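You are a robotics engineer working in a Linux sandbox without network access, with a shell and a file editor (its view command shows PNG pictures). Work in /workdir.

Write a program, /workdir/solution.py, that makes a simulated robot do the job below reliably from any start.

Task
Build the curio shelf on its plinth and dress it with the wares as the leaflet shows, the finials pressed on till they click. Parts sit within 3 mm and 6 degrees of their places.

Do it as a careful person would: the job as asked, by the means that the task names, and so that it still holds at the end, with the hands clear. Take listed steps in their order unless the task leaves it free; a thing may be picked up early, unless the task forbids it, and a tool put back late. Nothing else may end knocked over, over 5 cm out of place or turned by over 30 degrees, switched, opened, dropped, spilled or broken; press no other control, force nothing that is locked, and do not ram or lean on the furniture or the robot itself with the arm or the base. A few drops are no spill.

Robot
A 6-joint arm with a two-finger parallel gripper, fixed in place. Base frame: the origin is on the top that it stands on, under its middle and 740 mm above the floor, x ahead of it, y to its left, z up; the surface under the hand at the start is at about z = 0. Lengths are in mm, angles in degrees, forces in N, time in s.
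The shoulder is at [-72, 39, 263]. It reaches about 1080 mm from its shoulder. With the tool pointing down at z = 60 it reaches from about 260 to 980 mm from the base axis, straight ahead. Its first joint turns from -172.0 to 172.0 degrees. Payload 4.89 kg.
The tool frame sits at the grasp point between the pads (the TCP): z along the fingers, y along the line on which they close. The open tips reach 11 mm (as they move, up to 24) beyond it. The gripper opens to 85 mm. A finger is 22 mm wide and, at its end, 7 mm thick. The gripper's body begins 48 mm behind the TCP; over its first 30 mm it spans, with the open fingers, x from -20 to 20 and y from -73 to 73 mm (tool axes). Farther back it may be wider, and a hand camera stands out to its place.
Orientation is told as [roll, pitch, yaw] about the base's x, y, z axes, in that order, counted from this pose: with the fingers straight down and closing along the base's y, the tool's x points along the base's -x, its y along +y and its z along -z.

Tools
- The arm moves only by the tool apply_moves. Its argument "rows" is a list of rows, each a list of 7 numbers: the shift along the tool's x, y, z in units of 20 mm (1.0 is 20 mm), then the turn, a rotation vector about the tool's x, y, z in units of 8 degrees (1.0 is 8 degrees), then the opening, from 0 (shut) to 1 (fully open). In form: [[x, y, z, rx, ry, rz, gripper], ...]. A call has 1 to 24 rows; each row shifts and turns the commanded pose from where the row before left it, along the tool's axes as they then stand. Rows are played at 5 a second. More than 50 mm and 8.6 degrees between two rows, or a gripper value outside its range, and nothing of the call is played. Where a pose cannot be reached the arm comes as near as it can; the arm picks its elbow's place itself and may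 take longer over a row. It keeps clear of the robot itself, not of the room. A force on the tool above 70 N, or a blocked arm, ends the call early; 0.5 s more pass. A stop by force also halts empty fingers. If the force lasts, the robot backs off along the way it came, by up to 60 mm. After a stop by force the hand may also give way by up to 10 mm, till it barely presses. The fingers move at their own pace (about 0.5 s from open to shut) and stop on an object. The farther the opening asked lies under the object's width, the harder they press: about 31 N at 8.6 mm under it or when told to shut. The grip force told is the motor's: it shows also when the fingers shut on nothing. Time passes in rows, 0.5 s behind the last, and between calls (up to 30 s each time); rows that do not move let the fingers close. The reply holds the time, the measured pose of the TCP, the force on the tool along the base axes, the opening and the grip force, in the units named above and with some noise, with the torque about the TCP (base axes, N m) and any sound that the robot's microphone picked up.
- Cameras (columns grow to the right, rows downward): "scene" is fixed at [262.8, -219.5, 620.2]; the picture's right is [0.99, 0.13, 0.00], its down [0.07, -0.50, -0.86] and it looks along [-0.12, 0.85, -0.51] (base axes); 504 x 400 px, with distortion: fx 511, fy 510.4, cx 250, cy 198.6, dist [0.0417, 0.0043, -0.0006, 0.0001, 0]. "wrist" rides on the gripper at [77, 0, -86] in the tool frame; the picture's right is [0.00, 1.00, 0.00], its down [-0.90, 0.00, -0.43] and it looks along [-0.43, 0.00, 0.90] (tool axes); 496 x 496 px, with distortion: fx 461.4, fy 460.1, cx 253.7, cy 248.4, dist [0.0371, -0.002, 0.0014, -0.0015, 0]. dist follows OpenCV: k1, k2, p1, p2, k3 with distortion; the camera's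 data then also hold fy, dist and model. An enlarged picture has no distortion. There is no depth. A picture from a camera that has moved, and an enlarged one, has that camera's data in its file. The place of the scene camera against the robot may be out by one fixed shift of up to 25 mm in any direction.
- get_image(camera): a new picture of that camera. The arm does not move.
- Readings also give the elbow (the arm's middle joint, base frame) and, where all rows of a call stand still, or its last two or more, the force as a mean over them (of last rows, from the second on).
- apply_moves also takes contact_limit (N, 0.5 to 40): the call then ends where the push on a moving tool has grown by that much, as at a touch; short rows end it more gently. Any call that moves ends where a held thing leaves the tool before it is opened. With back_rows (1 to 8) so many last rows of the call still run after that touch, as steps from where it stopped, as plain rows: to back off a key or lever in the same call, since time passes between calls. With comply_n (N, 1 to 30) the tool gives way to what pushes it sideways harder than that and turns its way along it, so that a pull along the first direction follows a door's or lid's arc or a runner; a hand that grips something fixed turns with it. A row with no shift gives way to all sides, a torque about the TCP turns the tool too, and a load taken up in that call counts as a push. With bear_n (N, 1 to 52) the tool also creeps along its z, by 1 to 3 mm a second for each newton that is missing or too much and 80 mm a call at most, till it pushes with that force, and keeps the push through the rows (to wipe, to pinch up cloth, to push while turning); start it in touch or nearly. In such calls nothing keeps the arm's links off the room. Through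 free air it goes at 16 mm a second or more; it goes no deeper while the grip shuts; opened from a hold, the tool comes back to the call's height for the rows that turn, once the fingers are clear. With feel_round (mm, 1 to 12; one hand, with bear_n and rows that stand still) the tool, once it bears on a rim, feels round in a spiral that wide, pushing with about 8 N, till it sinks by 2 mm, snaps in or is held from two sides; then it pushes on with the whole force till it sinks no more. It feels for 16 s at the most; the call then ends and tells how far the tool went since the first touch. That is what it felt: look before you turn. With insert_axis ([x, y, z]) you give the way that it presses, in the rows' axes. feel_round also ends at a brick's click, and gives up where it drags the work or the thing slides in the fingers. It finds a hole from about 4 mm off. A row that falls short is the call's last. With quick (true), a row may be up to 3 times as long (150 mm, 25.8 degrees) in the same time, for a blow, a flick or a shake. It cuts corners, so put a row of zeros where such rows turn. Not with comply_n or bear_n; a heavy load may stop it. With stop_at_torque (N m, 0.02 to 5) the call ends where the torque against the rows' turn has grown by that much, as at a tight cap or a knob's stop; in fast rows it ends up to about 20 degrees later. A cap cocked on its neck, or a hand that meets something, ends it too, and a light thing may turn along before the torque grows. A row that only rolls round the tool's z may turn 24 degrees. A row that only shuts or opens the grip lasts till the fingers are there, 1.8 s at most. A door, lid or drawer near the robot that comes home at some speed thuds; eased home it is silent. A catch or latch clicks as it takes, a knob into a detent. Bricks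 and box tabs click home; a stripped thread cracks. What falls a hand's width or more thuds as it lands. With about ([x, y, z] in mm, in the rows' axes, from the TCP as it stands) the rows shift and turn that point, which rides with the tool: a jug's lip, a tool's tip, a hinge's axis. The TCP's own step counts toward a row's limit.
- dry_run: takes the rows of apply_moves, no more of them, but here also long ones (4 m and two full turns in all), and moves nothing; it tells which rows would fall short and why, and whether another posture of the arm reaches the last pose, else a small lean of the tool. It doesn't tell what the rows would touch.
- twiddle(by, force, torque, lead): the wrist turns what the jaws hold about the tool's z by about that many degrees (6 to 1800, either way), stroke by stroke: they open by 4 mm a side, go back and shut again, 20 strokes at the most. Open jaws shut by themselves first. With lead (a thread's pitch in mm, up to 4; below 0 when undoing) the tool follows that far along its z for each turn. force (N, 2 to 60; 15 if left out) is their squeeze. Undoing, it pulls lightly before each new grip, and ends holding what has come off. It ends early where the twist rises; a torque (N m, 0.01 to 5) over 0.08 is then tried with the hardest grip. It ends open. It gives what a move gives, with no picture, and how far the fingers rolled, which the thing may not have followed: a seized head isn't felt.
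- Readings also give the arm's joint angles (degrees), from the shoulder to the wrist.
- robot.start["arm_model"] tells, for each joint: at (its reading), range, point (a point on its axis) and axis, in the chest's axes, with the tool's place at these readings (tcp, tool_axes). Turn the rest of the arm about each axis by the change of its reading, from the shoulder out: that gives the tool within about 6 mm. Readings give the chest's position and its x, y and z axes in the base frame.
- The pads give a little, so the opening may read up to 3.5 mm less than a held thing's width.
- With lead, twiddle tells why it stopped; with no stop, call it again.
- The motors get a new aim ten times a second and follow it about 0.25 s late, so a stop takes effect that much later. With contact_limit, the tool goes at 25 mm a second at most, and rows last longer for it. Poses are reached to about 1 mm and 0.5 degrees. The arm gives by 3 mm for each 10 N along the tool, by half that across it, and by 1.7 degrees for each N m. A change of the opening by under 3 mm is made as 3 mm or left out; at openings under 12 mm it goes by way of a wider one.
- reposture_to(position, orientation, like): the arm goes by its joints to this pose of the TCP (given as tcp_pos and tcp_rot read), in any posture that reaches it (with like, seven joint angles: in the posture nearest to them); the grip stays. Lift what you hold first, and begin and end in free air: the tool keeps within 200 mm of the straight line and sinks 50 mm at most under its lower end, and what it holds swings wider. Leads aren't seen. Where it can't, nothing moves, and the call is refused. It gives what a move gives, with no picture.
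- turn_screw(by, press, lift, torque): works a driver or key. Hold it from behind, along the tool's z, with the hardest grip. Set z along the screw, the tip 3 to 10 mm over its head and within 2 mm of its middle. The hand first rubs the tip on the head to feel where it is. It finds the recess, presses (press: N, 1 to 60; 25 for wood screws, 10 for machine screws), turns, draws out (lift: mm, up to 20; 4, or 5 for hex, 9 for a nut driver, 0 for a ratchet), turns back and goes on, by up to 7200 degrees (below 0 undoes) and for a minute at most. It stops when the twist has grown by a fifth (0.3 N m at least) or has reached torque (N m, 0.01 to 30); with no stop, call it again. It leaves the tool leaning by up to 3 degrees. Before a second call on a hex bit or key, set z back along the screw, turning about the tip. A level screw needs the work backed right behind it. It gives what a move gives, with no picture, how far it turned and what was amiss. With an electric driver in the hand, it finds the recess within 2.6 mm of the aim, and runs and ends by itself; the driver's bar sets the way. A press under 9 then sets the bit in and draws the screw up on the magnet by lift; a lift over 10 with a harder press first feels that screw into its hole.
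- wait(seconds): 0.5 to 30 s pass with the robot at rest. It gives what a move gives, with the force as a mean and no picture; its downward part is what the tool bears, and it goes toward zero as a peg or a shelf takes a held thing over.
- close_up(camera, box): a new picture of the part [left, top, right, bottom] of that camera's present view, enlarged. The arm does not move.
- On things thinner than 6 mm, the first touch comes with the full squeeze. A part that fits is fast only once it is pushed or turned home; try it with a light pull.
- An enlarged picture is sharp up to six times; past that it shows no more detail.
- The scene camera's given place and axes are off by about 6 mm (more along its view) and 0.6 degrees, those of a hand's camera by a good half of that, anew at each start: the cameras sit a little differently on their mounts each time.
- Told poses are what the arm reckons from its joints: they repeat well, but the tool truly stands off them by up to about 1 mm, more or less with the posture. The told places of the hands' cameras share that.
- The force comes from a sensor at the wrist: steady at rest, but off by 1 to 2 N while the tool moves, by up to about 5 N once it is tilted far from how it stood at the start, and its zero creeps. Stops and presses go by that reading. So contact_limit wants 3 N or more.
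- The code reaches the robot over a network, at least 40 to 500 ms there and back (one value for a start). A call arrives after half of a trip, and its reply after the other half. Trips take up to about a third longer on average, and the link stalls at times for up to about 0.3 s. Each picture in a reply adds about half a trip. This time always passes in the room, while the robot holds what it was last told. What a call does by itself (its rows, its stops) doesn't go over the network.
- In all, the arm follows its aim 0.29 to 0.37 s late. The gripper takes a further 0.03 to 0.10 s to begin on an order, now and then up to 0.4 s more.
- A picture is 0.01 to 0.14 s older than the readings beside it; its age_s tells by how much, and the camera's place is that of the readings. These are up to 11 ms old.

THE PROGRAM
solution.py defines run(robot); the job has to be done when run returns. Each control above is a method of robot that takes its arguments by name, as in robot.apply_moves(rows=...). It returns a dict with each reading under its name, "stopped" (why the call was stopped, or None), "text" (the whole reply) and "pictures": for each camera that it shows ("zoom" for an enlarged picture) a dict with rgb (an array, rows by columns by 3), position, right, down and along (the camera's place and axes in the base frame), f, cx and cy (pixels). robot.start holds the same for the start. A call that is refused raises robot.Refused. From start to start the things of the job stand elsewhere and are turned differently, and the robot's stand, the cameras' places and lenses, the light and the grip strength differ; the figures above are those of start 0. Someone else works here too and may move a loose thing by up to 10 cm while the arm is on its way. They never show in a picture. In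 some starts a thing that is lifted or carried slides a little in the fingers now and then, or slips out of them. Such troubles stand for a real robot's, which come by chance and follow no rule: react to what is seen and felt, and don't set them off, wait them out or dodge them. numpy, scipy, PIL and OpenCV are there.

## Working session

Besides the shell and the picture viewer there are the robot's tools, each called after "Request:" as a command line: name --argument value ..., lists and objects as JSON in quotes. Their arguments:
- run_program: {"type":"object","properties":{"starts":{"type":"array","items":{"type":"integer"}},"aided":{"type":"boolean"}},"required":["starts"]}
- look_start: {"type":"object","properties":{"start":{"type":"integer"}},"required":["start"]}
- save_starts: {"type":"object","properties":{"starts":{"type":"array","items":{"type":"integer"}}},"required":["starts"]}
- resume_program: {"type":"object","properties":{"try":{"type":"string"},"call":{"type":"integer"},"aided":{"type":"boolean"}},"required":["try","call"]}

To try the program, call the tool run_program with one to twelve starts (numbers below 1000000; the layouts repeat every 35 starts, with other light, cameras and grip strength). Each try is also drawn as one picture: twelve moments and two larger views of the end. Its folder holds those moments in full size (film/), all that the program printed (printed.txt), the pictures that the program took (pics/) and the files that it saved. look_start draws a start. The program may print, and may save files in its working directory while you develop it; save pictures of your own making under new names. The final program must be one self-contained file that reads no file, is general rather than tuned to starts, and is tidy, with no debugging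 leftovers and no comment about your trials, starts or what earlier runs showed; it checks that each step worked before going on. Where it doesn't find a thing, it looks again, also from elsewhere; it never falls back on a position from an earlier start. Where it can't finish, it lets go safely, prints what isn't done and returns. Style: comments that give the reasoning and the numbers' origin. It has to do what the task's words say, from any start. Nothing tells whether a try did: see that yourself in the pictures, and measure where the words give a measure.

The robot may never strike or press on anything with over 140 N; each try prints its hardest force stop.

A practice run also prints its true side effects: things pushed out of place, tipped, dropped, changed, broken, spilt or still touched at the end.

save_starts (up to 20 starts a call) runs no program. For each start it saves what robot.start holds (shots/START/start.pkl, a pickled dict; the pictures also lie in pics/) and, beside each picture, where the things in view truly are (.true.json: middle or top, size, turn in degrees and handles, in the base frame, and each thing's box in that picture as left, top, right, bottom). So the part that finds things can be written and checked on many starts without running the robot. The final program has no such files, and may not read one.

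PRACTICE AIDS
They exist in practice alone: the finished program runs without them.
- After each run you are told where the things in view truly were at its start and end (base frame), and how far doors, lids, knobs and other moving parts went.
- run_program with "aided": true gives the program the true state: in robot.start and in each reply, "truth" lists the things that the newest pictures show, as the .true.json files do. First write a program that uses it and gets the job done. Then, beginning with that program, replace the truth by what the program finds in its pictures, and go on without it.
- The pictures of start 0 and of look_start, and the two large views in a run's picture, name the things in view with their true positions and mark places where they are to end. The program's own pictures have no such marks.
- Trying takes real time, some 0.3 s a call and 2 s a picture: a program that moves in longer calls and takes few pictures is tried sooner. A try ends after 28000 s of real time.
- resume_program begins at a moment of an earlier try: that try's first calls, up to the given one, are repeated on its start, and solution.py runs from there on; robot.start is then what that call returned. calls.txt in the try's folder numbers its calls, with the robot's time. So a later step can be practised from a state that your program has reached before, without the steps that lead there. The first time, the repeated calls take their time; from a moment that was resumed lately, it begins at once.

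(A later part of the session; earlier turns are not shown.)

```bash
cd /workdir/dev; wc -l *.py | tail -40; grep -n "def upset" -A45 e_job.py; grep -n "def build" -A70 e_job.py
```

```text
    14 t76.py
     7 t77.py
    14 t78.py
    18 t79.py
    17 t8.py
     8 t80.py
    17 t81.py
    39 t82.py
    16 t83.py
    10 t84.py
    14 t85.py
    30 t86.py
    20 t87.py
    16 t88.py
     9 t89.py
    18 t9.py
    15 t90.py
    28 t91.py
    12 t92.py
    15 t93.py
    13 t94.py
    16 t95.py
     7 t96.py
    10 t97.py
    24 t98.py
    21 t99.py
    23 top.py
    20 unused.py
    34 util.py
    62 wrap.py
    15 x1.py
    20 x2.py
    16 x3.py
    16 x4.py
    17 x5.py
    11 x6.py
    19 x7.py
    37 x8.py
    22 xdrop.py
  6374 total
865:    def build(self):
866-        # A part that has been upset is due again, so there may be more rounds than parts.
867-        for _ in range(len(self.parts) + 8):
868-            part = next((p for p in self.parts if not p.done), None)
869-            if part is None:
870-                return
871-            for later in self.loose():
872-                self.work_on(later, lambda: later is part or not self.needs_help(later), 5)
873-            self.work_on(part, lambda: part.done or self.ahead_of(part), ATTEMPTS)
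874-            if not (part.done or self.ahead_of(part)):
875-                raise DeadEnd(f"the {part.name} couldn't be put in its place")
876-            if all(p.done for p in self.parts):
877-                self.inspect_shelf()
878-
879-    def withdraw(self):
880-        """Leaves the hand empty and high up."""
881-        with contextlib.suppress(Trouble):
882-            if self.held:
883-                self.put_down()
884-        with contextlib.suppress(Trouble):
885-            if self.held:       # for want of a better place, on whatever is under it
886-                self.move(raised(self.arm.aim, -self.arm.aim[2, 3]), 5, contact_limit=4)
887-                self.let_go()
888-        with contextlib.suppress(Trouble):
889-            self.travel(hand_pose(self.point(500, 430), self.bearing))
890-
891-
892-def run(robot):
893-    job = Job(Arm(robot))
894-    try:
895-        job.survey()
896-        job.build()
897-    except Exception as reason:     # whatever stops the work, the hand has to end empty and clear
898-        dbg('STOP','' if isinstance(reason,DeadEnd) else 'CRASH '+traceback.format_exc())
899-        print(f"Stopping: {reason}.")
900-    job.withdraw()
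901-    missing = [p.name for p in job.parts if not p.done]
902-    print(f"Not in place: {', '.join(missing)}." if missing else "The shelf is built and dressed.")
```

```bash
cd /workdir/dev; grep -n "upset" *.py | grep -v "^t[0-9]" ; sed -n 1,330p e_job.py
```

```text
d_world.py:165:        self.shaken = False                 # whether a fall may have upset other things
d_world.py:405:    def upset(self, parts, views):
d_world.py:454:        """Looks for a part round a spot, and for any that its fall has upset there."""
d_world.py:457:        if self.upset([self.plinth], views):
d_world.py:461:        doubtful, self.shaken = self.upset(near, views), False
d_world.py:467:            if p is not part and not self.upset([p], views):
d_world.py:472:        for p in self.upset(doubtful, views):
e_job.py:533:        if apart(self.plinth.pose, middle) < 300 and self.upset([self.plinth], [view]):
e_job.py:861:        for part in self.upset(self.parts, views):
e_job.py:866:        # A part that has been upset is due again, so there may be more rounds than parts.
p13.py:60:sub('d_world.py','''        self.shaken = False                 # whether a fall may have upset other things
p13.py:61:''','''        self.shaken = False                 # whether a fall may have upset other things
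p13.py:92:        if self.upset([self.plinth], views):
p13.py:112:        if apart(self.plinth.pose, part.pose) < 300 and self.upset([self.plinth], [view]):
p3.py:72:        # A part that has been upset is due again, so there may be more rounds than parts.
p6.py:78:    def upset(self, parts, views):
p6.py:89:        """Looks for a part round a spot, and for any that its fall has upset there."""
p6.py:93:        doubtful, self.shaken = self.upset(near, views), False
p6.py:97:            if p is not part and not self.upset([p], views):
p6.py:102:        for p in self.upset(doubtful, views):
p6.py:175:''','''        for part in self.upset(self.parts, views):
# ------------------------------------------------------------------------------------------------
# Ways to hold the parts
# ------------------------------------------------------------------------------------------------

# hold: the hand's pose in the part's frame; width: of the part between the pads; gap: of the open
# fingers; cost: what is given away next to a plain grip from above, counted in degrees of lean.
Grip = namedtuple("Grip", "cost width gap hold")

FINGER_ROOM = 16        # the fingers open this much wider than the part, half of it in tight spots
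LEANS = (0, 12, -12, 24, -24, 36, -36, 45, -45, 52, -52)


def pinches(shape, T):
    """Where a part at pose T can be pinched: where it is widest, above its middle of weight.

    Each is a cost, a point and the line between the pads (in the part's frame), the part's width
    there, and how far up the pads the point should lie.
    """
    if shape in BOARDS:
        end = shape.high[0] - 13
        return [(0.7 * abs(x), (x, 0, 5), Y, 58, 8) for x in (0, 20, -20, 40, -40, end, -end)]
    if shape in UPRIGHTS:
        top = shape.high[2] - 22
        # One that has fallen may also be taken farther down, or by its faces.
        return [(0, (0, 0, top), Y, 58, 19)] + ([] if T[2, 2] > 0.995 else (
            [(15, (0, 0, z), Y, 58, 19) for z in (top + 10, shape.middle[2], 13)]
            + [(15, (0, y, top + 3), X, 10, 8) for y in (-19, 0, 19)]))
    if shape is TEAPOT:
        return [(0.3 * abs(a), (0, 0, 24), carry(turn(Z, a), Y), 63, 17)
                for a in (0, 18, -18, 35, -35)]
    standing, fallen = (((25.8, 48, 19), (19, 46.5, 19)) if shape in CUPS else
                        ((47.5, 47, 18),) * 2 if shape is VASE else
                        ((21.3, 12, 6), (7.5, 35, 8)) if shape is LID else
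                        ((12, 15, 8), (17, 15, 8)))
    height, width, inset = standing if is_upright(T) else fallen
    if is_spun(shape, T):
        return [(0, height * Z, across, width, inset) for across in ring(1, 0, 18)[:9]]
    level = unit(cross(T[2, :3], Z))
    found = [(0, height * Z, level, width, inset)]
    if shape is FINIAL:     # also end to end, or askew: the pads then turn it their way
        found += [(cost, shape.middle, carry(turn(T[2, :3], a), level), width, 6)
                  for cost, a, width in ((20, 90, 23), (40, 28, 15), (40, -28, 15))]
    return found


def squared(shape, T, tool):
    """The pose of a part at T once the pads have shut on it."""
    if shape is not FINIAL or is_upright(T):
        return T
    middle, askew = pose(carry(T, shape.middle)), heading(T[:3, 2]) - heading(tool[:3, 1])
    return middle @ turn(Z, 45 - (askew + 45) % 90) @ inverse(middle) @ T


def grips(shape, T):
    """The grips from above on a part at pose T."""
    # The fingertips keep 1.5 mm above the table, or above the lid's dome.
    floor = max(0, lowest(shape, T)) + (13.5 if shape is LID and is_upright(T) else 1.5)
    # A part that leans on something, or on the rim of its seat, may take a shallower grip.
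    level = np.abs(T[2, :3]).max() > 0.9998
    depths = (1,) if level or shape.round and not is_upright(T) else (1, 0.4, 0.1)
    # A ware that has fallen may lie close to something; it can be taken off the pads' middle too.
    asides = (0, 7, -7) if shape.round and abs(T[2, 2] - usual_rest(shape)[2, 2]) > 0.02 else (0,)
    for pinch, depth, off in itertools.product(pinches(shape, T), depths, asides):
        cost, point, across, width, inset = pinch
        cost += 20 * (1 - depth) + 3 * abs(off)
        point, across, inset = carry(T, point), T[:3, :3] @ across, depth * inset
        for side, lean in itertools.product((1, -1), LEANS if abs(across[2]) < 0.72 else ()):
            x = unit(cross(side * across, -Z))
            steepest = pose(point, np.column_stack([x, side * across, cross(x, side * across)]))
            # Where that is too low, the point is taken nearer to the pad's lowest corner.
            sin, cos = np.sin(np.radians(lean)), np.cos(np.radians(lean))
            share = min(1, (point[2] - floor) / (inset * cos + 11 * abs(sin)))
            aside = np.clip(11 * (1 - share) * np.sign(lean) + off, -11, 11)
            tool = steepest @ turn(Y, lean) @ shift(aside, 0, share * inset - finger_reach(width))
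            hold = inverse(T) @ tool
            # A camera in an upright's own plane can't tell how that has swung between the pads.
            blind = shape in UPRIGHTS and width > 10 and abs((hold @ MOUNT)[0, 3]) < 25
            for extra, gap in ((0, width + FINGER_ROOM), (15, width + FINGER_ROOM // 2)):
                if clearance(hand_skin(round(gap)), [(shape, inverse(hold))], 1) > 0.5:
                    yield Grip(cost + extra + 25 * blind, width, round(gap), hold)


def upper_face(T):
    """The normal of that face of a flat part at pose T which looks up most."""
    return max(np.vstack([T[:3, :3].T, -T[:3, :3].T]), key=lambda normal: normal[2])


def face_normal(shape, T):
    """The normal of that broad face of a flat part at pose T which doesn't look down."""
    normal = T[:3, 0 if shape in UPRIGHTS else 2]
    return normal * np.copysign(1, normal[2])


def toppled(shape, T):
    """The pose of a flat part at T once it lies on a broad face on the table."""
    normal, middle = face_normal(shape, T), carry(T, shape.middle)
    laid = turn(unit(cross(normal, Z)), angle_between(normal, Z)) @ pose(axes=T[:3, :3])
    laid = laid @ shift(*-shape.middle)
    return shift(*middle[:2], -lowest(shape, laid)) @ laid


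def fingertips_at(point, yaw, lean):
    """The hand's pose that has the lowest edge of the shut fingers, 22 mm wide, at a point."""
    return hand_pose(point, yaw, lean) @ shift(11 * np.sign(lean), 0, -finger_reach(0))


def touches(shape, T):
    """Poses in which the shut fingertips rest on a flat part at pose T, the plainest first."""
    body = carry(T, shape.solids[0])
    face = body[np.argsort(body @ upper_face(T))[4:]]
    middle = face.mean(0)
    points = {tuple((0.4 * (a + b) + 0.2 * middle).round(1)) for a in face for b in face}
    tools = [fingertips_at(point, yaw, lean)
             for point in points for yaw in range(0, 360, 30) for lean in LEANS[:9]]
    return sorted(tools, key=lambda U: awkwardness(U) + 0.2 * np.linalg.norm(U[:3, 3] - middle))


def pushes(shape, T, way):
    """Yields poses of the shut fingers behind a part at pose T, each with its gap to the part."""
    skin, middle = carry(T, shape.skin), carry(T, shape.middle)
    behind = middle - way * (((middle - skin) @ way).max() + 8)
    # Low down a push tips nothing over; higher up the fingers can stand over plinth or rack.
    low, top = max(0, skin[:, 2].min()), skin[:, 2].max()
    heights = [z for z in (low + 3, 0.55 * low + 0.45 * top, 26) if low + 3 <= z < top - 3]
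    if shape in BOARDS + UPRIGHTS and abs(way @ face_normal(shape, T)) > 0.7:
        heights = [top - 10]        # one that stands on its edge is to fall flat
    tools = [fingertips_at((*behind[:2], z), heading(way) + yaw, lean)
             for z in heights for yaw in range(0, 360, 45) for lean in LEANS[:9]]
    for tool in sorted(tools, key=lambda U: awkwardness(U) + U[2, 3]):
        for back in range(0, 40, 4):
            U = shift(*-back * way) @ tool
            coming_down = np.vstack([carry(raised(U, h), hand_skin(0)) for h in (0, 12, 24)])
            if clearance(coming_down, [(shape, T)], 6) > 4:
                yield U, back + 8
                break


def lean_of(tool):
    return np.degrees(np.arccos(max(-1, min(-tool[2, 2], 1))))


def awkwardness(tool):
    """Least roll at the wrist keeps the camera on the robot's side, and the moves short."""
    return lean_of(tool) / 2 + 3 * abs(posture(tool)[5])


def drawn_back(tool, shape, T):
    """The pose from which to go for a grip: the fingertips 25 mm clear of the part, 55 at least."""
    top = -carry(inverse(tool) @ T, shape.corners)[:, 2].min()
    return tool @ shift(0, 0, -np.clip(top + 45, 55, 85))


def entry_depth(shape):
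    """How far above its seat a part first meets what guides it in."""
    return (9 if shape in BOARDS + UPRIGHTS else PIN_HEIGHT if shape is FINIAL
            else 8.5 if shape is LID else RECESS_DEPTH)


# ------------------------------------------------------------------------------------------------
# The job
# ------------------------------------------------------------------------------------------------

ATTEMPTS = 14           # for each part, the moves that only turn it or put it aside included


class Job(Bench):
    """Plans, takes and places the parts, one after another."""

    def __init__(self, arm):
        super().__init__(arm)
        self.taken = None   # the grip last taken
        self.tried = []     # the hand's poses in the grips taken so far on the present part
        self.shoved = []    # and for each push or draw: its kind, where the part lay, and which way
        self.sway = np.eye(4)   # how far the joints' play has let the top board stray

    # ---- Planning

    def grip_room(self, part, grip, T):
        """The least room for the hand at a grip on the part at pose T, and going in and out."""
        tool = T @ grip.hold
        shut = carry(tool, hand_skin(round(grip.width)))
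        if min(shut[:, 2].min(), carry(tool, hand_skin(grip.gap))[:, 2].min()) < 0.5:
            return -np.inf
        poses = [tool, *line(tool, drawn_back(tool, part.shape, T), 25), raised(tool, 30)]
        slack = min(arm_at(U)[1] for U in poses)
        if slack < 3:
            return -np.inf
        obstacles = self.obstacles(part)
        # Nor may the fingers catch a neighbour as they shut.
        return min(slack - 1, hand_clearance(poses, grip.gap, obstacles),
                   clearance(shut, obstacles, 9) + 1)

    def grip_has_ways(self, part, grip, T):
        """Whether the hand can come and go at a grip on the part at pose T, with and without it."""
        tool, obstacles = T @ grip.hold, self.obstacles(part)
        load = carry(inverse(grip.hold), part.shape.skin)
        return (self.has_way(raised(tool, 30), grip.width, load, obstacles) and self.has_way(
            drawn_back(tool, part.shape, T), grip.gap, NO_LOAD, obstacles + [(part.shape, T)]))

    def best_move(self, part, start, goals, steepest=55, accept=lambda goal: True):
        """The best grip that takes the part from start to one of the goals, and that goal; or None.

        A start of None stands for the grip in which the part is held now.
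        """
        choice = ([self.taken._replace(cost=0, hold=inverse(self.grip))] if start is None
                  else list(grips(part.shape, start)))
        places = [*goals, start]

        @functools.cache
        def drawback(g, p):
            """What a tight or hidden place adds to the cost."""
            room = self.grip_room(part, choice[g], places[p])
            return np.inf if room < 2 else 2 * max(0, 9 - room) + 40 * (
                1 - self.sight(part, places[p], places[p] @ choice[g].hold))

        @functools.cache
        def has_ways(g, p):
            return self.grip_has_ways(part, choice[g], places[p])

        options = []
        for g, grip in enumerate(choice):
            cost = grip.cost
            if start is not None:
                tool = start @ grip.hold
                tries = sum(np.linalg.norm(difference(T, tool)) < 22 for T in self.tried)
                cost += awkwardness(tool) + 40 * tries if tries < 3 else np.inf
            options += [(cost + awkwardness(goal @ grip.hold), g, p) for p, goal in enumerate(goals)
                        if lean_of(goal @ grip.hold) < steepest]
        best, least_cost = None, np.inf
        for cost, g, p in sorted(options):
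            ends = [p] if start is None else [-1, p]
            for end in ends:
                cost += drawback(g, end) if cost < least_cost else 0
            if cost < least_cost and all(has_ways(g, end) for end in ends) and accept(goals[p]):
                best, least_cost = (choice[g], goals[p]), cost
        return best

    def move_home(self, part, start):
        # A finial is pressed on along the fingers, so it has to be stood up first.
        steepest = 30 if part.shape is FINIAL else 55
        return self.best_move(part, start, like_poses(part.shape, self.seat(part)), steepest)

    def parking(self, part, rest):
        """Lists of poses in which the part could be put down so, the better lists first."""
        if part.shape in UPRIGHTS and is_upright(rest):     # a tenon is too thin to stand on
            return [like_poses(part.shape, self.stand(part))]
        obstacles = self.obstacles(part)
        return [[T for T in (shift(*spot) @ turn(Z, yaw) @ rest for yaw in range(0, 360, 30))
                 if clearance(carry(T, part.shape.skin), obstacles) > 10]
                for spot in self.free_spots(part)]

    def move_aside(self, part, start, turns=1):
        """A move to a free spot from where the part can go home, or be stood up first; or None."""
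        shape = part.shape
        (axis, tilt), (lying, rolling) = tilt_of(shape, start), tilts(shape)
        ways = [np.eye(4)] if turns or tilt > 5 else []
        # The hand can turn a part by about 100 degrees next to the table; it rolls the rest itself.
        if rolling and tilt > 55:
            axes = (ring(1, 0, 9) if is_spun(shape, start)
                    else [axis, -axis] if tilt > 170 else [axis])
            ways += [resting(shape, a, min(tilt, rolling)) for a in axes]
        if turns and tilt > 5:
            ways += [resting(shape, axis, lying)]
            if shape in UPRIGHTS and abs(start[2, 1]) > 0.7:    # on its long edge, as it is now
                ways += [resting(shape, X, 90 * np.sign(start[2, 1]))]
        known = {}

        def leads_on(goal):
            if 5 < tilt_of(shape, goal)[1] < rolling + 1:
                return True
            key = tuple(goal[:3, 3 if is_spun(shape, goal) else slice(None)].round(1).flat)
            if key not in known:
                with self.imagining(self.ahead_of(part)):
                    known[key] = self.move_home(part, goal) or self.move_aside(part, goal, 0)
            return known[key]
        for goals in (goals for rest in ways for goals in self.parking(part, rest)):
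            move = self.best_move(part, start, goals, accept=leads_on)
            if move:
                return move
        return None

    @contextlib.contextmanager
    def imagining(self, placed=(), gone=()):
        """Plans as if some parts were in their places already, and others out of the way."""
        before = [(p, p.pose, p.done) for p in (*placed, *gone)]
        for p in placed:
            p.pose, p.done = self.plinth.pose @ p.place, True
        for p in gone:
            p.pose = None
        try:
            yield
        finally:
            for p, T, done in before:
                p.pose, p.done = T, done

    def ahead_of(self, part):
        return [p for p in self.parts[:self.parts.index(part)] if not p.done]

    def best_room(self, part, T):
        """The most room that any grip has on the part at pose T; 5 mm are as good as more."""
        most = 0
        for grip in grips(part.shape, T):
            room = min(5, self.grip_room(part, grip, T))
            if room > max(most, 2) and self.grip_has_ways(part, grip, T):
                most = room
                if most == 5:
                    break
        return most

    def best_slide(self, part, margin=0):
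        """How to draw or push a part to where it can be taken, with a margin round it; or None."""
        shape, obstacles = part.shape, self.obstacles(part)
        if lowest(shape, part.pose) > 35:       # it may come down from plinth or rack, no farther
            return None

        def has_room(poses):
            return min(arm_at(T)[1] for T in poses) > 4 and hand_clearance(poses, 0, obstacles) > 3

        def has_path(T, by):
            ends = [raised(U, 30) for U in (T, shift(*by) @ T)]
            return (has_room([T]) and has_room(line(T, shift(*by) @ T, 15) + ends)
                    and all(self.has_way(U, 0, NO_LOAD, obstacles) for U in ends))

        def has_failed(kind, way):
            return any(kind == k and apart(T, part.pose) < 15 and way @ w > 0.8
                       for k, T, w in self.shoved)

        def frees(by):
            """Whether the part comes to lie flat by the shift, or can be taken after it."""
            goal = shift(*by) @ part.pose
```

```bash
cd /workdir/dev; sed -n 330,865p e_job.py
```

```text
            goal = shift(*by) @ part.pose
            if flat_part and (propped or abs(unit(by) @ face_normal(shape, goal)) > 0.7):
                if clearance(carry(toppled(shape, goal), shape.skin), obstacles) > 3:
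                    return True
            return (clearance(skin + by, obstacles) > (margin or least)
                    and self.best_room(part, goal) == 5)

        flat_part, skin = shape in BOARDS + UPRIGHTS, carry(part.pose, shape.skin)
        propped = np.abs(part.pose[2, :3]).max() < 0.995 or lowest(shape, part.pose) > 4
        least = min(clearance(skin, obstacles), 6) - 1
        on_top = [T for T in (touches(shape, part.pose) if flat_part else ())
                  if has_room([T, raised(T, 30)])
                  and clearance(carry(T, hand_skin(0)), [(shape, part.pose)]) > -1]
        # Fingertips that are drawn down a slope slip, unless they bear where the part is propped.
        half_way_up = carry(part.pose, shape.solids[0])[:, 2].mean() + 7
        high_up = [T for T in on_top if carry(T, hand_skin(0))[:, 2].min() > half_way_up]
        ways = carry(turn(Z, heading(part.pose[:3, 2 if shape in UPRIGHTS else 0])), ring(1, 0, 16))
        # A board that leans on the plinth may have to go its whole length and half of the plinth's.
        for length, way in itertools.product((25, 45, 70, 100, 140, 190, 250, 310), ways):
            by = length * way
            goal = shift(*by) @ part.pose
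            if (inside(self.outline, goal[:3, 3]) > 40
                    and all(clearance(skin + s, obstacles) > least for s in np.linspace(0, by, 20))
                    and frees(by)):
                for T in on_top if way @ upper_face(part.pose) < 0.12 else high_up:
                    if not has_failed(self.draw, way) and has_path(T, by):
                        return functools.partial(self.draw, part, T, by)
                for T, slack in () if has_failed(self.push, way) else pushes(shape, part.pose, way):
                    if has_path(T, by + slack * way):
                        return functools.partial(self.push, part, T, by + slack * way, goal)
        return None

    def blockers(self, part):
        """The one or two loose neighbours without which the part could be taken or slid."""
        skin = carry(part.pose, part.shape.skin)
        near = sorted((p for p in self.loose() if p is not part),
                      key=lambda p: cdist(skin, carry(p.pose, p.shape.skin)).min())[:3]
        for gone in itertools.chain(*(itertools.combinations(near, count) for count in (1, 2))):
            with self.imagining(gone=gone):
                freed = self.best_room(part, part.pose) or self.best_slide(part)
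            if freed:
                return gone
        return ()

    def intruders(self, part, margin):
        """The parts that lie astray within so many mm of the place of the part that is due."""
        skin = np.vstack([carry(raised(self.seat(part), h), part.shape.skin) for h in (0, 20)])
        return [p for p in self.parts if p is not part and not p.done and p.pose is not None
                and clearance(skin, [(p.shape, p.pose)], margin) < margin and not self.sits_well(p)]

    def clear_away(self, parts):
        """A step that gets one of these parts out of the way; or None."""
        for part in parts:
            if move := self.move_aside(part, part.pose):
                return functools.partial(self.bring, part, *move, self.put_aside)
            if slide := self.best_slide(part, 40):
                return slide
        return None

    def next_check(self):
        """A step to make sure of a jolted ware, while a hand can still get at it; or None."""
        for ware in (p for p in self.parts if p.done and p.jolted):
            with self.imagining(gone=[p for p in self.parts if not p.done]):
                ware.jolted = self.best_room(ware, ware.pose) > 0
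            if ware.jolted:
                return (self.clear_away(self.intruders(ware, 10))
                        or functools.partial(self.check_again, ware))
        return None

    def next_step(self, part):
        """What is to be done for the part now, as a function to call; or None."""
        due = not self.ahead_of(part)
        if not due:
            # The outstretched arm lies low, so the shelf may come to cut it off from a far part.
            with self.imagining(self.ahead_of(part)):
                later = self.best_room(part, part.pose)
            if later == 5 or later and later > self.best_room(part, part.pose) - 1:
                return None
        elif step := self.clear_away(self.intruders(part, 10)) or self.next_check():
            return step
        elif move := self.move_home(part, part.pose):
            return functools.partial(self.bring, part, *move, self.put_home)
        if move := self.move_aside(part, part.pose):
            return functools.partial(self.bring, part, *move, self.put_aside)
        room = self.best_room(part, part.pose)
        # Where a grip has room and still leads nowhere, the hand lacks it at the other end, or
        # the part has to get out into the open.
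        if due and room and (step := self.clear_away(self.intruders(part, 50))):
            return step
        if (due or room < 5) and (slide := self.best_slide(part, 0 if room < 5 else 40)):
            return slide
        return None if room else self.clear_away(self.blockers(part))

    # ---- Keeping track

    def refit(self, part, view, shaded=False):
        """Updates the pose of a part at rest from a picture; False if it isn't there."""
        T, shape = part.pose, part.shape
        found = track(view, shape, T, lambda slide: on_level(
            T, 0.7, 0.3, 1.5 * slide, np.degrees(1.5 * slide / shape.radius)), self.things(part))
        dbg(' refit',part.name,difference(T,found.pose),*found[1:])
        if merit(found) > GOOD_MERIT:
            part.pose = nearest_like(shape, found.pose, T)
        # In the hand's shade a poor fit means little.
        return merit(found) > (0.1 if shaded else part.least_merit()) or found.seen < 40

    def confirm(self, part, shaded=False):
        """Takes a new look at the part that the hand is going for: someone may have moved it."""
        if not self.refit(part, self.arm.look(part.shape, part.pose), shaded):
            part.lose()
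            raise Trouble(f"the {part.name} isn't where it was")

    def see_held(self, view):
        """Updates how the held part sits in the fingers: it may have sagged or swung."""
        part, pads = self.held, view.tool @ shift(0, 0, 8)
        T, farthest = view.tool @ self.grip, 50 if self.arm.gap < self.taken.width - 6 else 15
        rivals = [raised(pads @ turn(Y, swing) @ inverse(pads) @ T, -sag)
                  for sag in range(0, farthest, 7) for swing in (0, -12, 12) if sag or swing]
        if part.shape in WARES:     # the round rim of its seat looks much like a ware's outline
            rims = (carry(U, rim) for shape, U in self.things(part)
                    for rim, normal in shape.rims if normal[2] > 0)
            view = view.without(r for r in rims if np.linalg.norm(r.mean(0) - T[:3, 3]) < 50)
        # A round thing's tilt shows so little that a wrong one may fit better than the true one.
        found = track(view, part.shape, T,
                      lambda slide: in_fingers(part.shape, self.grip, 0.8 * slide),
                      self.things(part), rivals, 0.88 if part.shape in BOARDS + UPRIGHTS else 0.6)
        dbg(' held',difference(T,found.pose),*found[1:])
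        if found.seen < 15:
            return
        if found.support < (0.6 if part.shape in BOARDS else 0.35):
            raise Trouble(f"the {part.name} doesn't show in the fingers as it should")
        self.grip = inverse(view.tool) @ found.pose

    def see_shelf(self, view):
        """Updates the pose of the plinth, and of all that stands on it, from its woodwork."""
        (wood, shape), T = self.woodwork(), self.plinth.pose
        found = track(view, shape, T, lambda slide: on_level(T, 0.5, 0.05, slide, 0.4 * slide),
                      self.things(*wood))
        dbg(' shelf',difference(T,found.pose),*found[1:])
        if found.seen < 150:        # a board in the hand can hide nearly all of it
            return
        if found.support < 0.55:    # in its place it scores over 0.7
            self.shelf_lost = True
            raise Trouble("the shelf isn't where it was")
        self.move_shelf(found.pose)

    def seat(self, part, view=None):
        """The pose at which the part belongs, on what bears it as the picture shows that."""
        if view:
            self.see_shelf(view)
        bearers = [p for p in self.parts if p.done and p.place[2, 3] < part.place[2, 3]
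                   and p.shape in (*BOARDS, TEAPOT)]
        if part.shape in BOARDS or not bearers:
            return self.plinth.pose @ part.place
        bearer = bearers[-1]
        if view:
            found = fit([view], bearer.shape, bearer.pose, (1, 1, 0.4, 0.1, 0.1, 0.5),
                        self.things(bearer), 2)
            dbg(' bearer',difference(bearer.pose,found.pose),*found[1:])
            bearer.pose = found.pose if merit(found) > GOOD_MERIT else bearer.pose
        T = bearer.pose @ inverse(bearer.place) @ part.place
        if part.shape in WARES:     # the joints' play adds up; a ware's own can make up for some
            plumb = self.plinth.pose @ inverse(self.sway) @ part.place
            play = 1.2 if part.shape is TEAPOT else 0.6     # under half of what its seat leaves it
            T[:2, 3] += np.clip(0.6 * (plumb - T)[:2, 3], -play, play)
        return flat(T, T[2, 3])

    def measure_sway(self):
        """Measures the top board against the plinth, from all sides; from above it hides that."""
        top = next(p for p in self.parts if p.shape is TOP_BOARD)
        views = self.look_from_sides(carry(self.plinth.pose, 100 * Z), 400)
        foot, head = (fit(views, p.shape, p.pose, on_level(p.pose, 2, 0.1, 3, 1), self.things(p), 3)
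                      for p in (self.plinth, top))
        dbg('SWAY',len(views),(inverse(foot.pose) @ head.pose - top.place)[:3, 3],*foot[1:],*head[1:])
        if len(views) > 2 and min(merit(foot), merit(head)) > 0.55:
            self.sway = shift(*(inverse(foot.pose) @ head.pose - top.place)[:2, 3], 0)

    def check_again(self, ware):
        """Looks closely at a placed ware: from afar, one that has hopped onto the rim of its seat
        looks much like one that sits in it."""
        shape, T, ware.jolted = ware.shape, ware.pose, False
        middle = carry(T, shape.middle)
        views = self.look_from_sides(middle, 230 + shape.radius, shape, T)
        fits = self.search_anyhow(views, shape, middle, 20, [T], self.things(ware))
        if fits and merit(fits[0]) > 0.58:
            ware.pose = right_way_up(shape, levelled(shape, fits[0].pose))
            ware.done = self.sits_well(ware)
            ware.refound = not ware.done
        dbg('AGAIN',ware.name,ware.done,difference(T,nearest_like(shape,ware.pose,T)),[merit(f) for f in fits[:1]])

    def look_round(self, part):
        """Makes sure that the part, and all that could have been put beside it, haven't moved."""
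        middle = pose(carry(part.pose, part.shape.middle))
        if not self.face(middle[:3, 3], 400):
            return
        view = self.arm.look()
        for p in [p for p in self.loose() if apart(p.pose, middle) < 250]:
            if not self.refit(p, view):
                close = self.inspect(p, p.pose)
                if merit(close) > p.least_merit():
                    p.pose = close.pose
                else:
                    p.lose()
        if apart(self.plinth.pose, middle) < 300 and self.upset([self.plinth], [view]):
            self.find_shelf()

    # ---- Taking

    def take(self, part, grip):
        arm, shape = self.arm, part.shape
        tool = part.pose @ grip.hold
        self.tried.append(tool)
        arm.opening = grip.gap
        self.travel(drawn_back(tool, shape, part.pose), [tool, raised(tool, 30)])
        self.confirm(part)
        tool = part.pose @ grip.hold
        back = drawn_back(tool, shape, part.pose)
        self.follow(line(arm.aim, back, 10) + line(back, tool @ shift(0, 0, -45), 15))
        if self.move(tool, 4, contact_limit=5):
            raise Trouble(f"the fingers met something on their way to the {part.name}")
        self.confirm(part, shaded=True)
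        dbg(' at grip',difference(part.pose@grip.hold,arm.tool))
        if apart(part.pose @ grip.hold, arm.tool) > 1.5:
            self.move(part.pose @ grip.hold, 2, contact_limit=5)
        arm.set_fingers(0)
        dbg(' gap',arm.gap,grip.width,arm.force)
        # The pads give by up to 3.5 mm.
        if not -5 < arm.gap - grip.width < 3:
            arm.set_fingers(grip.gap)
            raise Trouble(f"the fingers didn't close on the {part.name} as they should")
        self.held, self.taken, part.refound = part, grip, False
        self.grip = inverse(arm.tool) @ squared(shape, part.pose, arm.tool)
        # Slowly while a tenon or a rim may still catch.
        out, clear = raised(arm.aim, 12), raised(arm.aim, 30)
        self.follow(line(arm.aim, out, 3) + line(out, clear, 9) + [clear])
        self.see_held(arm.look(shape, arm.tool @ self.grip))

    def reach_for(self, part, tool, by):
        """Brings the shut fingers to pose tool at the part, ready to go on by a shift."""
        touch = inverse(part.pose) @ tool
        height = max(30, carry(part.pose, part.shape.corners)[:, 2].max() - tool[2, 3])
        dbg('== slide',part.name,part.pose[:3,3],tool[:3,3],by,np.degrees(posture(tool)[3:]).round())
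        self.arm.opening = 0
        self.travel(raised(tool, height), [tool, shift(*by) @ tool])
        self.confirm(part)
        tool = part.pose @ touch
        if self.move(tool, 5, contact_limit=5):
            raise Trouble(f"the fingers met something on their way to the {part.name}")
        return tool

    def push(self, part, tool, by, goal):
        """Pushes a part along with the side of the fingers. It may turn or roll as it goes."""
        self.shoved.append((self.push, part.pose, unit(by)))
        tool = self.reach_for(part, tool, by)
        self.move(shift(*by) @ tool, 4, contact_limit=6)
        part.pose = goal
        self.move(pose(30 * Z - 4 * unit(by)) @ self.arm.aim, 5)
        part.lose()

    def draw(self, part, tool, by):
        """Draws a flat part along with the fingertips: rubber holds wood better than wood does."""
        arm, height = self.arm, 3
        self.shoved.append((self.draw, part.pose, unit(by)))
        tool = raised(self.reach_for(part, raised(tool, height), by), -height)
        rest = arm.force
        for T in [tool] * 5 + line(tool, shift(*by) @ tool, 5):
            push = arm.force - rest
            dbg('  slide',height,(arm.tool-tool)[:3,3],push)
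            height += np.clip(0.2 * (push[2] - 7), -2, 1)       # 7 N; the arm gives 0.3 mm for each
            if np.hypot(*push[:2]) > 10 or self.follow([raised(T, height)]):
                break
        part.pose = shift(*(arm.tool - tool)[:2, 3], 0) @ part.pose
        self.move(raised(arm.aim, 30 - height), 5)

    # ---- Placing

    def line_up(self, locate, height):
        """Brings the held part to height mm over the pose that locate(view) gives it.

        Returns the hand's pose that seats it. Part and seat are measured in the same picture,
        so the errors of camera and arm drop out.
        """
        for look in range(4):
            view = self.arm.look()
            self.see_held(view)
            now = view.tool @ self.grip
            seat = nearest_like(self.held.shape, locate(view), now)
            tool, miss = seat @ inverse(self.grip), difference(raised(seat, height), now)
            dbg(' miss',miss)
            # The hand itself comes to rest up to 0.7 mm off its aim.
            if look and np.hypot(*miss[:2]) < 1 and np.abs(miss[3:]).max() < 0.8:
                break
            if self.room([raised(tool, height)]) < 0:
                raise Trouble(f"the {self.held.name} has slid too far in the fingers")
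            self.follow(line(self.arm.aim, raised(tool, height), 6, 3) + [raised(tool, height)])
        return tool

    def feel_down(self, tool, seated):
        """Lowers the hand to pose tool by feel, giving way where a chamfer leads the part aside.

        Returns whether it got to under seated mm from there. Some 5 N on a board's free end would
        tip it up, so the push is kept under 4 N; the arm gives by about 0.3 mm for each newton.
        """
        arm, heights = self.arm, []
        self.follow([arm.aim] * 3)
        rest = arm.force
        while len(heights) < 6 or heights[-6] - heights[-1] > 0.5:
            push = arm.force - rest
            heights.append(arm.tool[2, 3] - tool[2, 3])
            if push[2]>1 or np.hypot(*push[:2])>.6: dbg('  feel',heights[-1],tool[:3,:3].T@(arm.tool-tool)[:3,3],tool[:3,:3].T@push)
            if heights[-1] < -1 or heights[-1] < seated and push[2] > 2:
                break
            if self.held.shape in WARES and push[2] < 1.5:
                # Nothing guides a ware on its way, and the force's noise would lead it astray.
                aside = 0.5 * (tool - arm.tool)[:2, 3]
            else:
                aside = np.clip(0.35 * push[:2], -0.6, 0.6) * (np.hypot(*push[:2]) > 0.5)
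            self.follow([shift(*aside, np.clip(0.4 * (push[2] - 3.8), -1.2, 0.5)) @ arm.aim] * 3)
        dbg(' down',heights[-1],difference(tool,arm.tool),arm.force-rest,len(heights))
        return heights[-1] < seated

    def lower(self, locate):
        """Lets the held part down into its seat; where it catches, again a little to one side."""
        part = self.held
        above = entry_depth(part.shape) + 3
        for dx, dy in ((0, 0), (0, 0), (2, 0), (-2, 0), (0, 2), (0, -2)):
            tool = self.line_up(locate, above) @ self.grip @ shift(dx, dy, 0) @ inverse(self.grip)
            self.move(raised(tool, above), 3)
            # A finial's last millimetres need the firm push; a lid that catches stays 5 mm up.
            if self.feel_down(tool, 4 if part.shape in (FINIAL, LID) else 2):
                return
            self.move(raised(self.arm.aim, 10), 3)
        self.shelf_lost = True
        raise Trouble(f"the {part.name} doesn't go into its place")

    def press(self, part, offset):
        """Presses a finial onto its pin with one fingertip, and returns whether it clicked.

        It stands outside the uprights, where a push of 8 N tips the boards up. So the hand is
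        rolled till the other fingertip hangs 3 mm over the top board's middle, to hold that down.
        A push beside the axis would cant the finial and jam it, and a rolled fingertip bears with
        its inner edge: that edge is put on the axis, or offset mm outside it.
        """
        arm, top = self.arm, carry(part.pose, FINIAL.high * Z)
        outward = heading(self.plinth.pose[:3, 0] * (part.place[0, 3] + 20))
        roll = np.degrees(np.arcsin((FINIAL.high[2] + RECESS_DEPTH - 3) / (FULL_GAP + 7.5)))
        tools = [hand_pose(top, outward - 90 * side) @ turn(X, -side * roll)
                 @ shift(0, side * (offset - FULL_GAP / 2), -finger_reach(FULL_GAP))
                 for side in (1, -1)]
        arm.set_fingers(FULL_GAP)
        tool = min(tools, key=lambda T: abs(posture(T)[5]) + 10 * (self.room([raised(T, 15)]) < 5))
        self.travel(raised(tool, 25), [tool])
        self.move(raised(tool, 3), 6, contact_limit=5)
        fingertip, clicks, rest = carry(inverse(tool), top), arm.clicks, arm.force[2]
        # Each step adds some 2.5 N, which both tips share; the click takes about 14 on the finial.
        for _ in range(30):
            # The arm gives sideways too: keep over the pin.
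            stray = (top - carry(arm.tool, fingertip))[:2]
            self.follow([shift(*0.6 * stray, -1.5) @ arm.aim])
            if arm.clicks > clicks or arm.force[2] - rest > 42:
                break
        dbg(' press',offset,arm.force[2]-rest,arm.clicks-clicks)
        eased = raised(tool, 3)
        self.follow(line(arm.aim, eased, 1.5) + line(eased, raised(tool, 30), 9))
        return arm.clicks > clicks

    def let_go(self):
        """Opens the fingers and draws them back along their own line."""
        arm, part = self.arm, self.held
        part.pose, self.held = arm.tool @ self.grip, None
        arm.set_fingers(self.taken.gap)
        self.move(drawn_back(arm.aim, part.shape, part.pose), 10)

    def put_home(self, part, goal):
        """Puts the held part in its place on the shelf, and checks that it sits there."""
        arm, shape = self.arm, part.shape
        hover = raised(goal @ inverse(self.grip), entry_depth(shape) + SAG + 8)
        if shape in BOARDS:
            # A board hides what is under it, so the shelf is measured from beside it.
            sides = [hover @ shift(0, y, 0) for y in (-60, 60)]
            self.travel(max(sides, key=lambda T: self.room([T])))
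            view = arm.look()
            self.see_held(view)
            self.see_shelf(view)
            seat = nearest_like(shape, self.seat(part), goal)
            self.move(raised(seat, entry_depth(shape) + SAG + 8) @ inverse(self.grip), 15)
        else:
            self.travel(hover)
        self.lower(lambda view: self.seat(part, view))
        self.let_go()

        view = arm.look()
        seat, spin = self.seat(part, view), 7 if shape is TEAPOT else 2
        found = track(view, shape, seat,
                      lambda slide: on_level(seat, slide, slide, 2 * slide, spin * slide),
                      self.things(part), [seat @ turn(axis, 9) for axis in (X, -X, Y, -Y)])
        part.pose = nearest_like(shape, found.pose, seat)
        dbg(' placed',difference(seat, part.pose),*found[1:])
        if merit(found) < part.least_merit() or not self.sits_well(part):
            part.lose()
            raise Trouble(f"the {part.name} doesn't seem to sit well")
        self.finish(part)

    def sits_well(self, part):
        seat = self.seat(part)
        miss = np.abs(difference(seat, nearest_like(part.shape, part.pose, seat)))
        if part.shape in BOARDS + UPRIGHTS:
            # Slots leave no choice of place, but a tenon may catch.
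            return np.hypot(*miss[:2]) < 3 and miss[2] < 2 and miss[3:].max() < 1.5
        if part.shape is LID:
            # Nor does the teapot's mouth; caught on its rim the lid stays 2 mm up and leans.
            return np.hypot(*miss[:2]) < 3 and miss[2] < 2.5 and miss[3:].max() < 3.5
        # The task allows 3 mm and 6 degrees; the rest is left for the errors of measuring.
        return np.hypot(*miss[:2]) < 2 and miss[2] < 3 and miss[3:].max() < 3.5

    def finish(self, part):
        """Marks a part that sits in its place as done; a finial only once it has clicked."""
        part.pose, part.refound = nearest_like(part.shape, part.pose, self.seat(part)), False
        if part.shape is FINIAL:
            part.pose = self.seat(part)
            if not any(self.press(part, offset) for offset in (0.3, 1.5, -1)):
                raise Trouble(f"the {part.name} didn't click")
        part.done = True
        # Pressing the finials on racks the shelf by up to the play of its four storeys of joints.
        if part.shape is FINIAL and all(p.done for p in self.parts if p.shape is FINIAL):
            self.measure_sway()

    def put_aside(self, part, goal):
        """Puts the held part down at a pose on the table, or in the rack."""
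        arm = self.arm
        self.travel(raised(goal @ inverse(self.grip), 45))
        if goal[2, 3] > 10 and part.shape in UPRIGHTS:
            self.lower(lambda view: self.stand(part, view))
            goal = self.stand(part)
        else:
            with contextlib.suppress(Trouble):      # however it sits, the touch will tell
                self.see_held(arm.look(part.shape, arm.tool @ self.grip))
            tool = nearest_like(part.shape, goal, arm.aim @ self.grip) @ inverse(self.grip)
            near = raised(tool, 6)
            self.follow(line(arm.aim, near, 4) + line(near, raised(tool, -2), 1.5), contact_limit=4)
            dbg(' aside',difference(tool,self.arm.tool),self.arm.force)
        self.let_go()
        part.pose = nearest_like(part.shape, goal, part.pose)
        rolls = 3 < tilt_of(part.shape, goal)[1] < tilts(part.shape)[0] - 3
        if rolls or not self.refit(part, arm.look(part.shape, part.pose)):
            part.lose()

    def put_down(self):
        """Rids the hand of the part that it holds, standing it up if that can be done."""
        part, shape = self.held, self.held.shape
        with contextlib.suppress(Trouble):
            self.see_held(self.arm.look())
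        standing, lying = (Y, 0), (tilt_of(shape, self.arm.tool @ self.grip)[0], tilts(shape)[0])
        # Failing those, more or less as it hangs from a plumb hand: it then settles by itself.
        axis, tilt = tilt_of(shape, hand_pose((0, 0, 0), 0) @ self.grip)
        for rest in (standing, lying, (axis, tilt / 3), (axis, tilt)):
            for goals in self.parking(part, resting(shape, *rest)):
                move = self.best_move(part, None, goals, 62)
                if move:
                    with contextlib.suppress(Trouble):
                        self.put_aside(part, move[1])
                    if not self.held:
                        return
                    self.back_off()
        raise Trouble(f"there is no place to put down the {part.name}")

    def back_off(self):
        """Draws the hand back: with a load straight up, with bare fingers along their line."""
        aim = self.arm.aim
        self.move(raised(aim, 20) if self.held else aim @ shift(0, 0, -45), 5, contact_limit=15)

    # ---- The whole

    def bring(self, part, grip, goal, put):
        dbg('==',part.name,put.__name__,part.pose[:3,3],goal[:3,3],np.degrees(posture(part.pose@grip.hold)[3:]).round(),np.degrees(posture(goal@grip.hold)[3:]).round())
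        self.take(part, grip)
        put(part, goal)

    def advance(self, part):
        """One try at getting the part into its place, or to where it can be taken better."""
        if self.shelf_lost:
            self.find_shelf()
        if self.held:
            self.put_down()
        if part in self.loose():
            self.look_round(part)
        # The part that is due gets a second search; the others may yet turn up.
        while lost := [p for p in self.parts if p.pose is None and p.searches < 1 + (p is part)]:
            self.find_again(lost[0])
        due = not self.ahead_of(part)
        if part.pose is None:
            if due:
                raise DeadEnd(f"the {part.name} is not to be seen")
        elif part.refound and due and self.sits_well(part):
            self.finish(part)
        elif step := self.next_step(part):
            step()
        elif due and part.refound:
            raise DeadEnd(f"there is no way to take the {part.name}")
        elif due:
            part.lose()
            raise Trouble(f"the {part.name} needs a closer look")

    def work_on(self, part, finished, attempts):
        """Tries so often at most to get on with the part, till finished() is true."""
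        self.tried, self.shoved = [], []
        for _ in range(attempts):
            if finished():
                return
            dbgsnap(self)
            try:
                self.advance(part)
            except DeadEnd:
                raise
            except Exception as trouble:    # a fit that breaks down may well work on new pictures
                dbg('TROUBLE',trouble,'' if isinstance(trouble,Trouble) else 'CRASH '+traceback.format_exc())
                print(f"Trying again: {trouble}.")
                with contextlib.suppress(Trouble):
                    self.back_off()

    def needs_help(self, part):
        """Whether something has to be done now for a part that is due later."""
        return self.held or (not part.searches if part.pose is None else self.next_step(part))

    def inspect_shelf(self):
        """Looks into the finished shelf from its front and its back."""
        middle = carry(self.plinth.pose, 110 * Z)
        front = heading(self.plinth.pose[:3, 1]) - heading(middle - WAIST)
        views = [self.arm.look() for yaw in (front, front + 180)
                 if self.face(middle, 400, yaw + np.array([0, 25, -25, 50, -50]), (-35, -20, 0))]
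        dbg('inspect',len(views))
        for part in self.upset(self.parts, views):
            dbg('UPSET',part.name)
            part.lose()

    def build(self):
```

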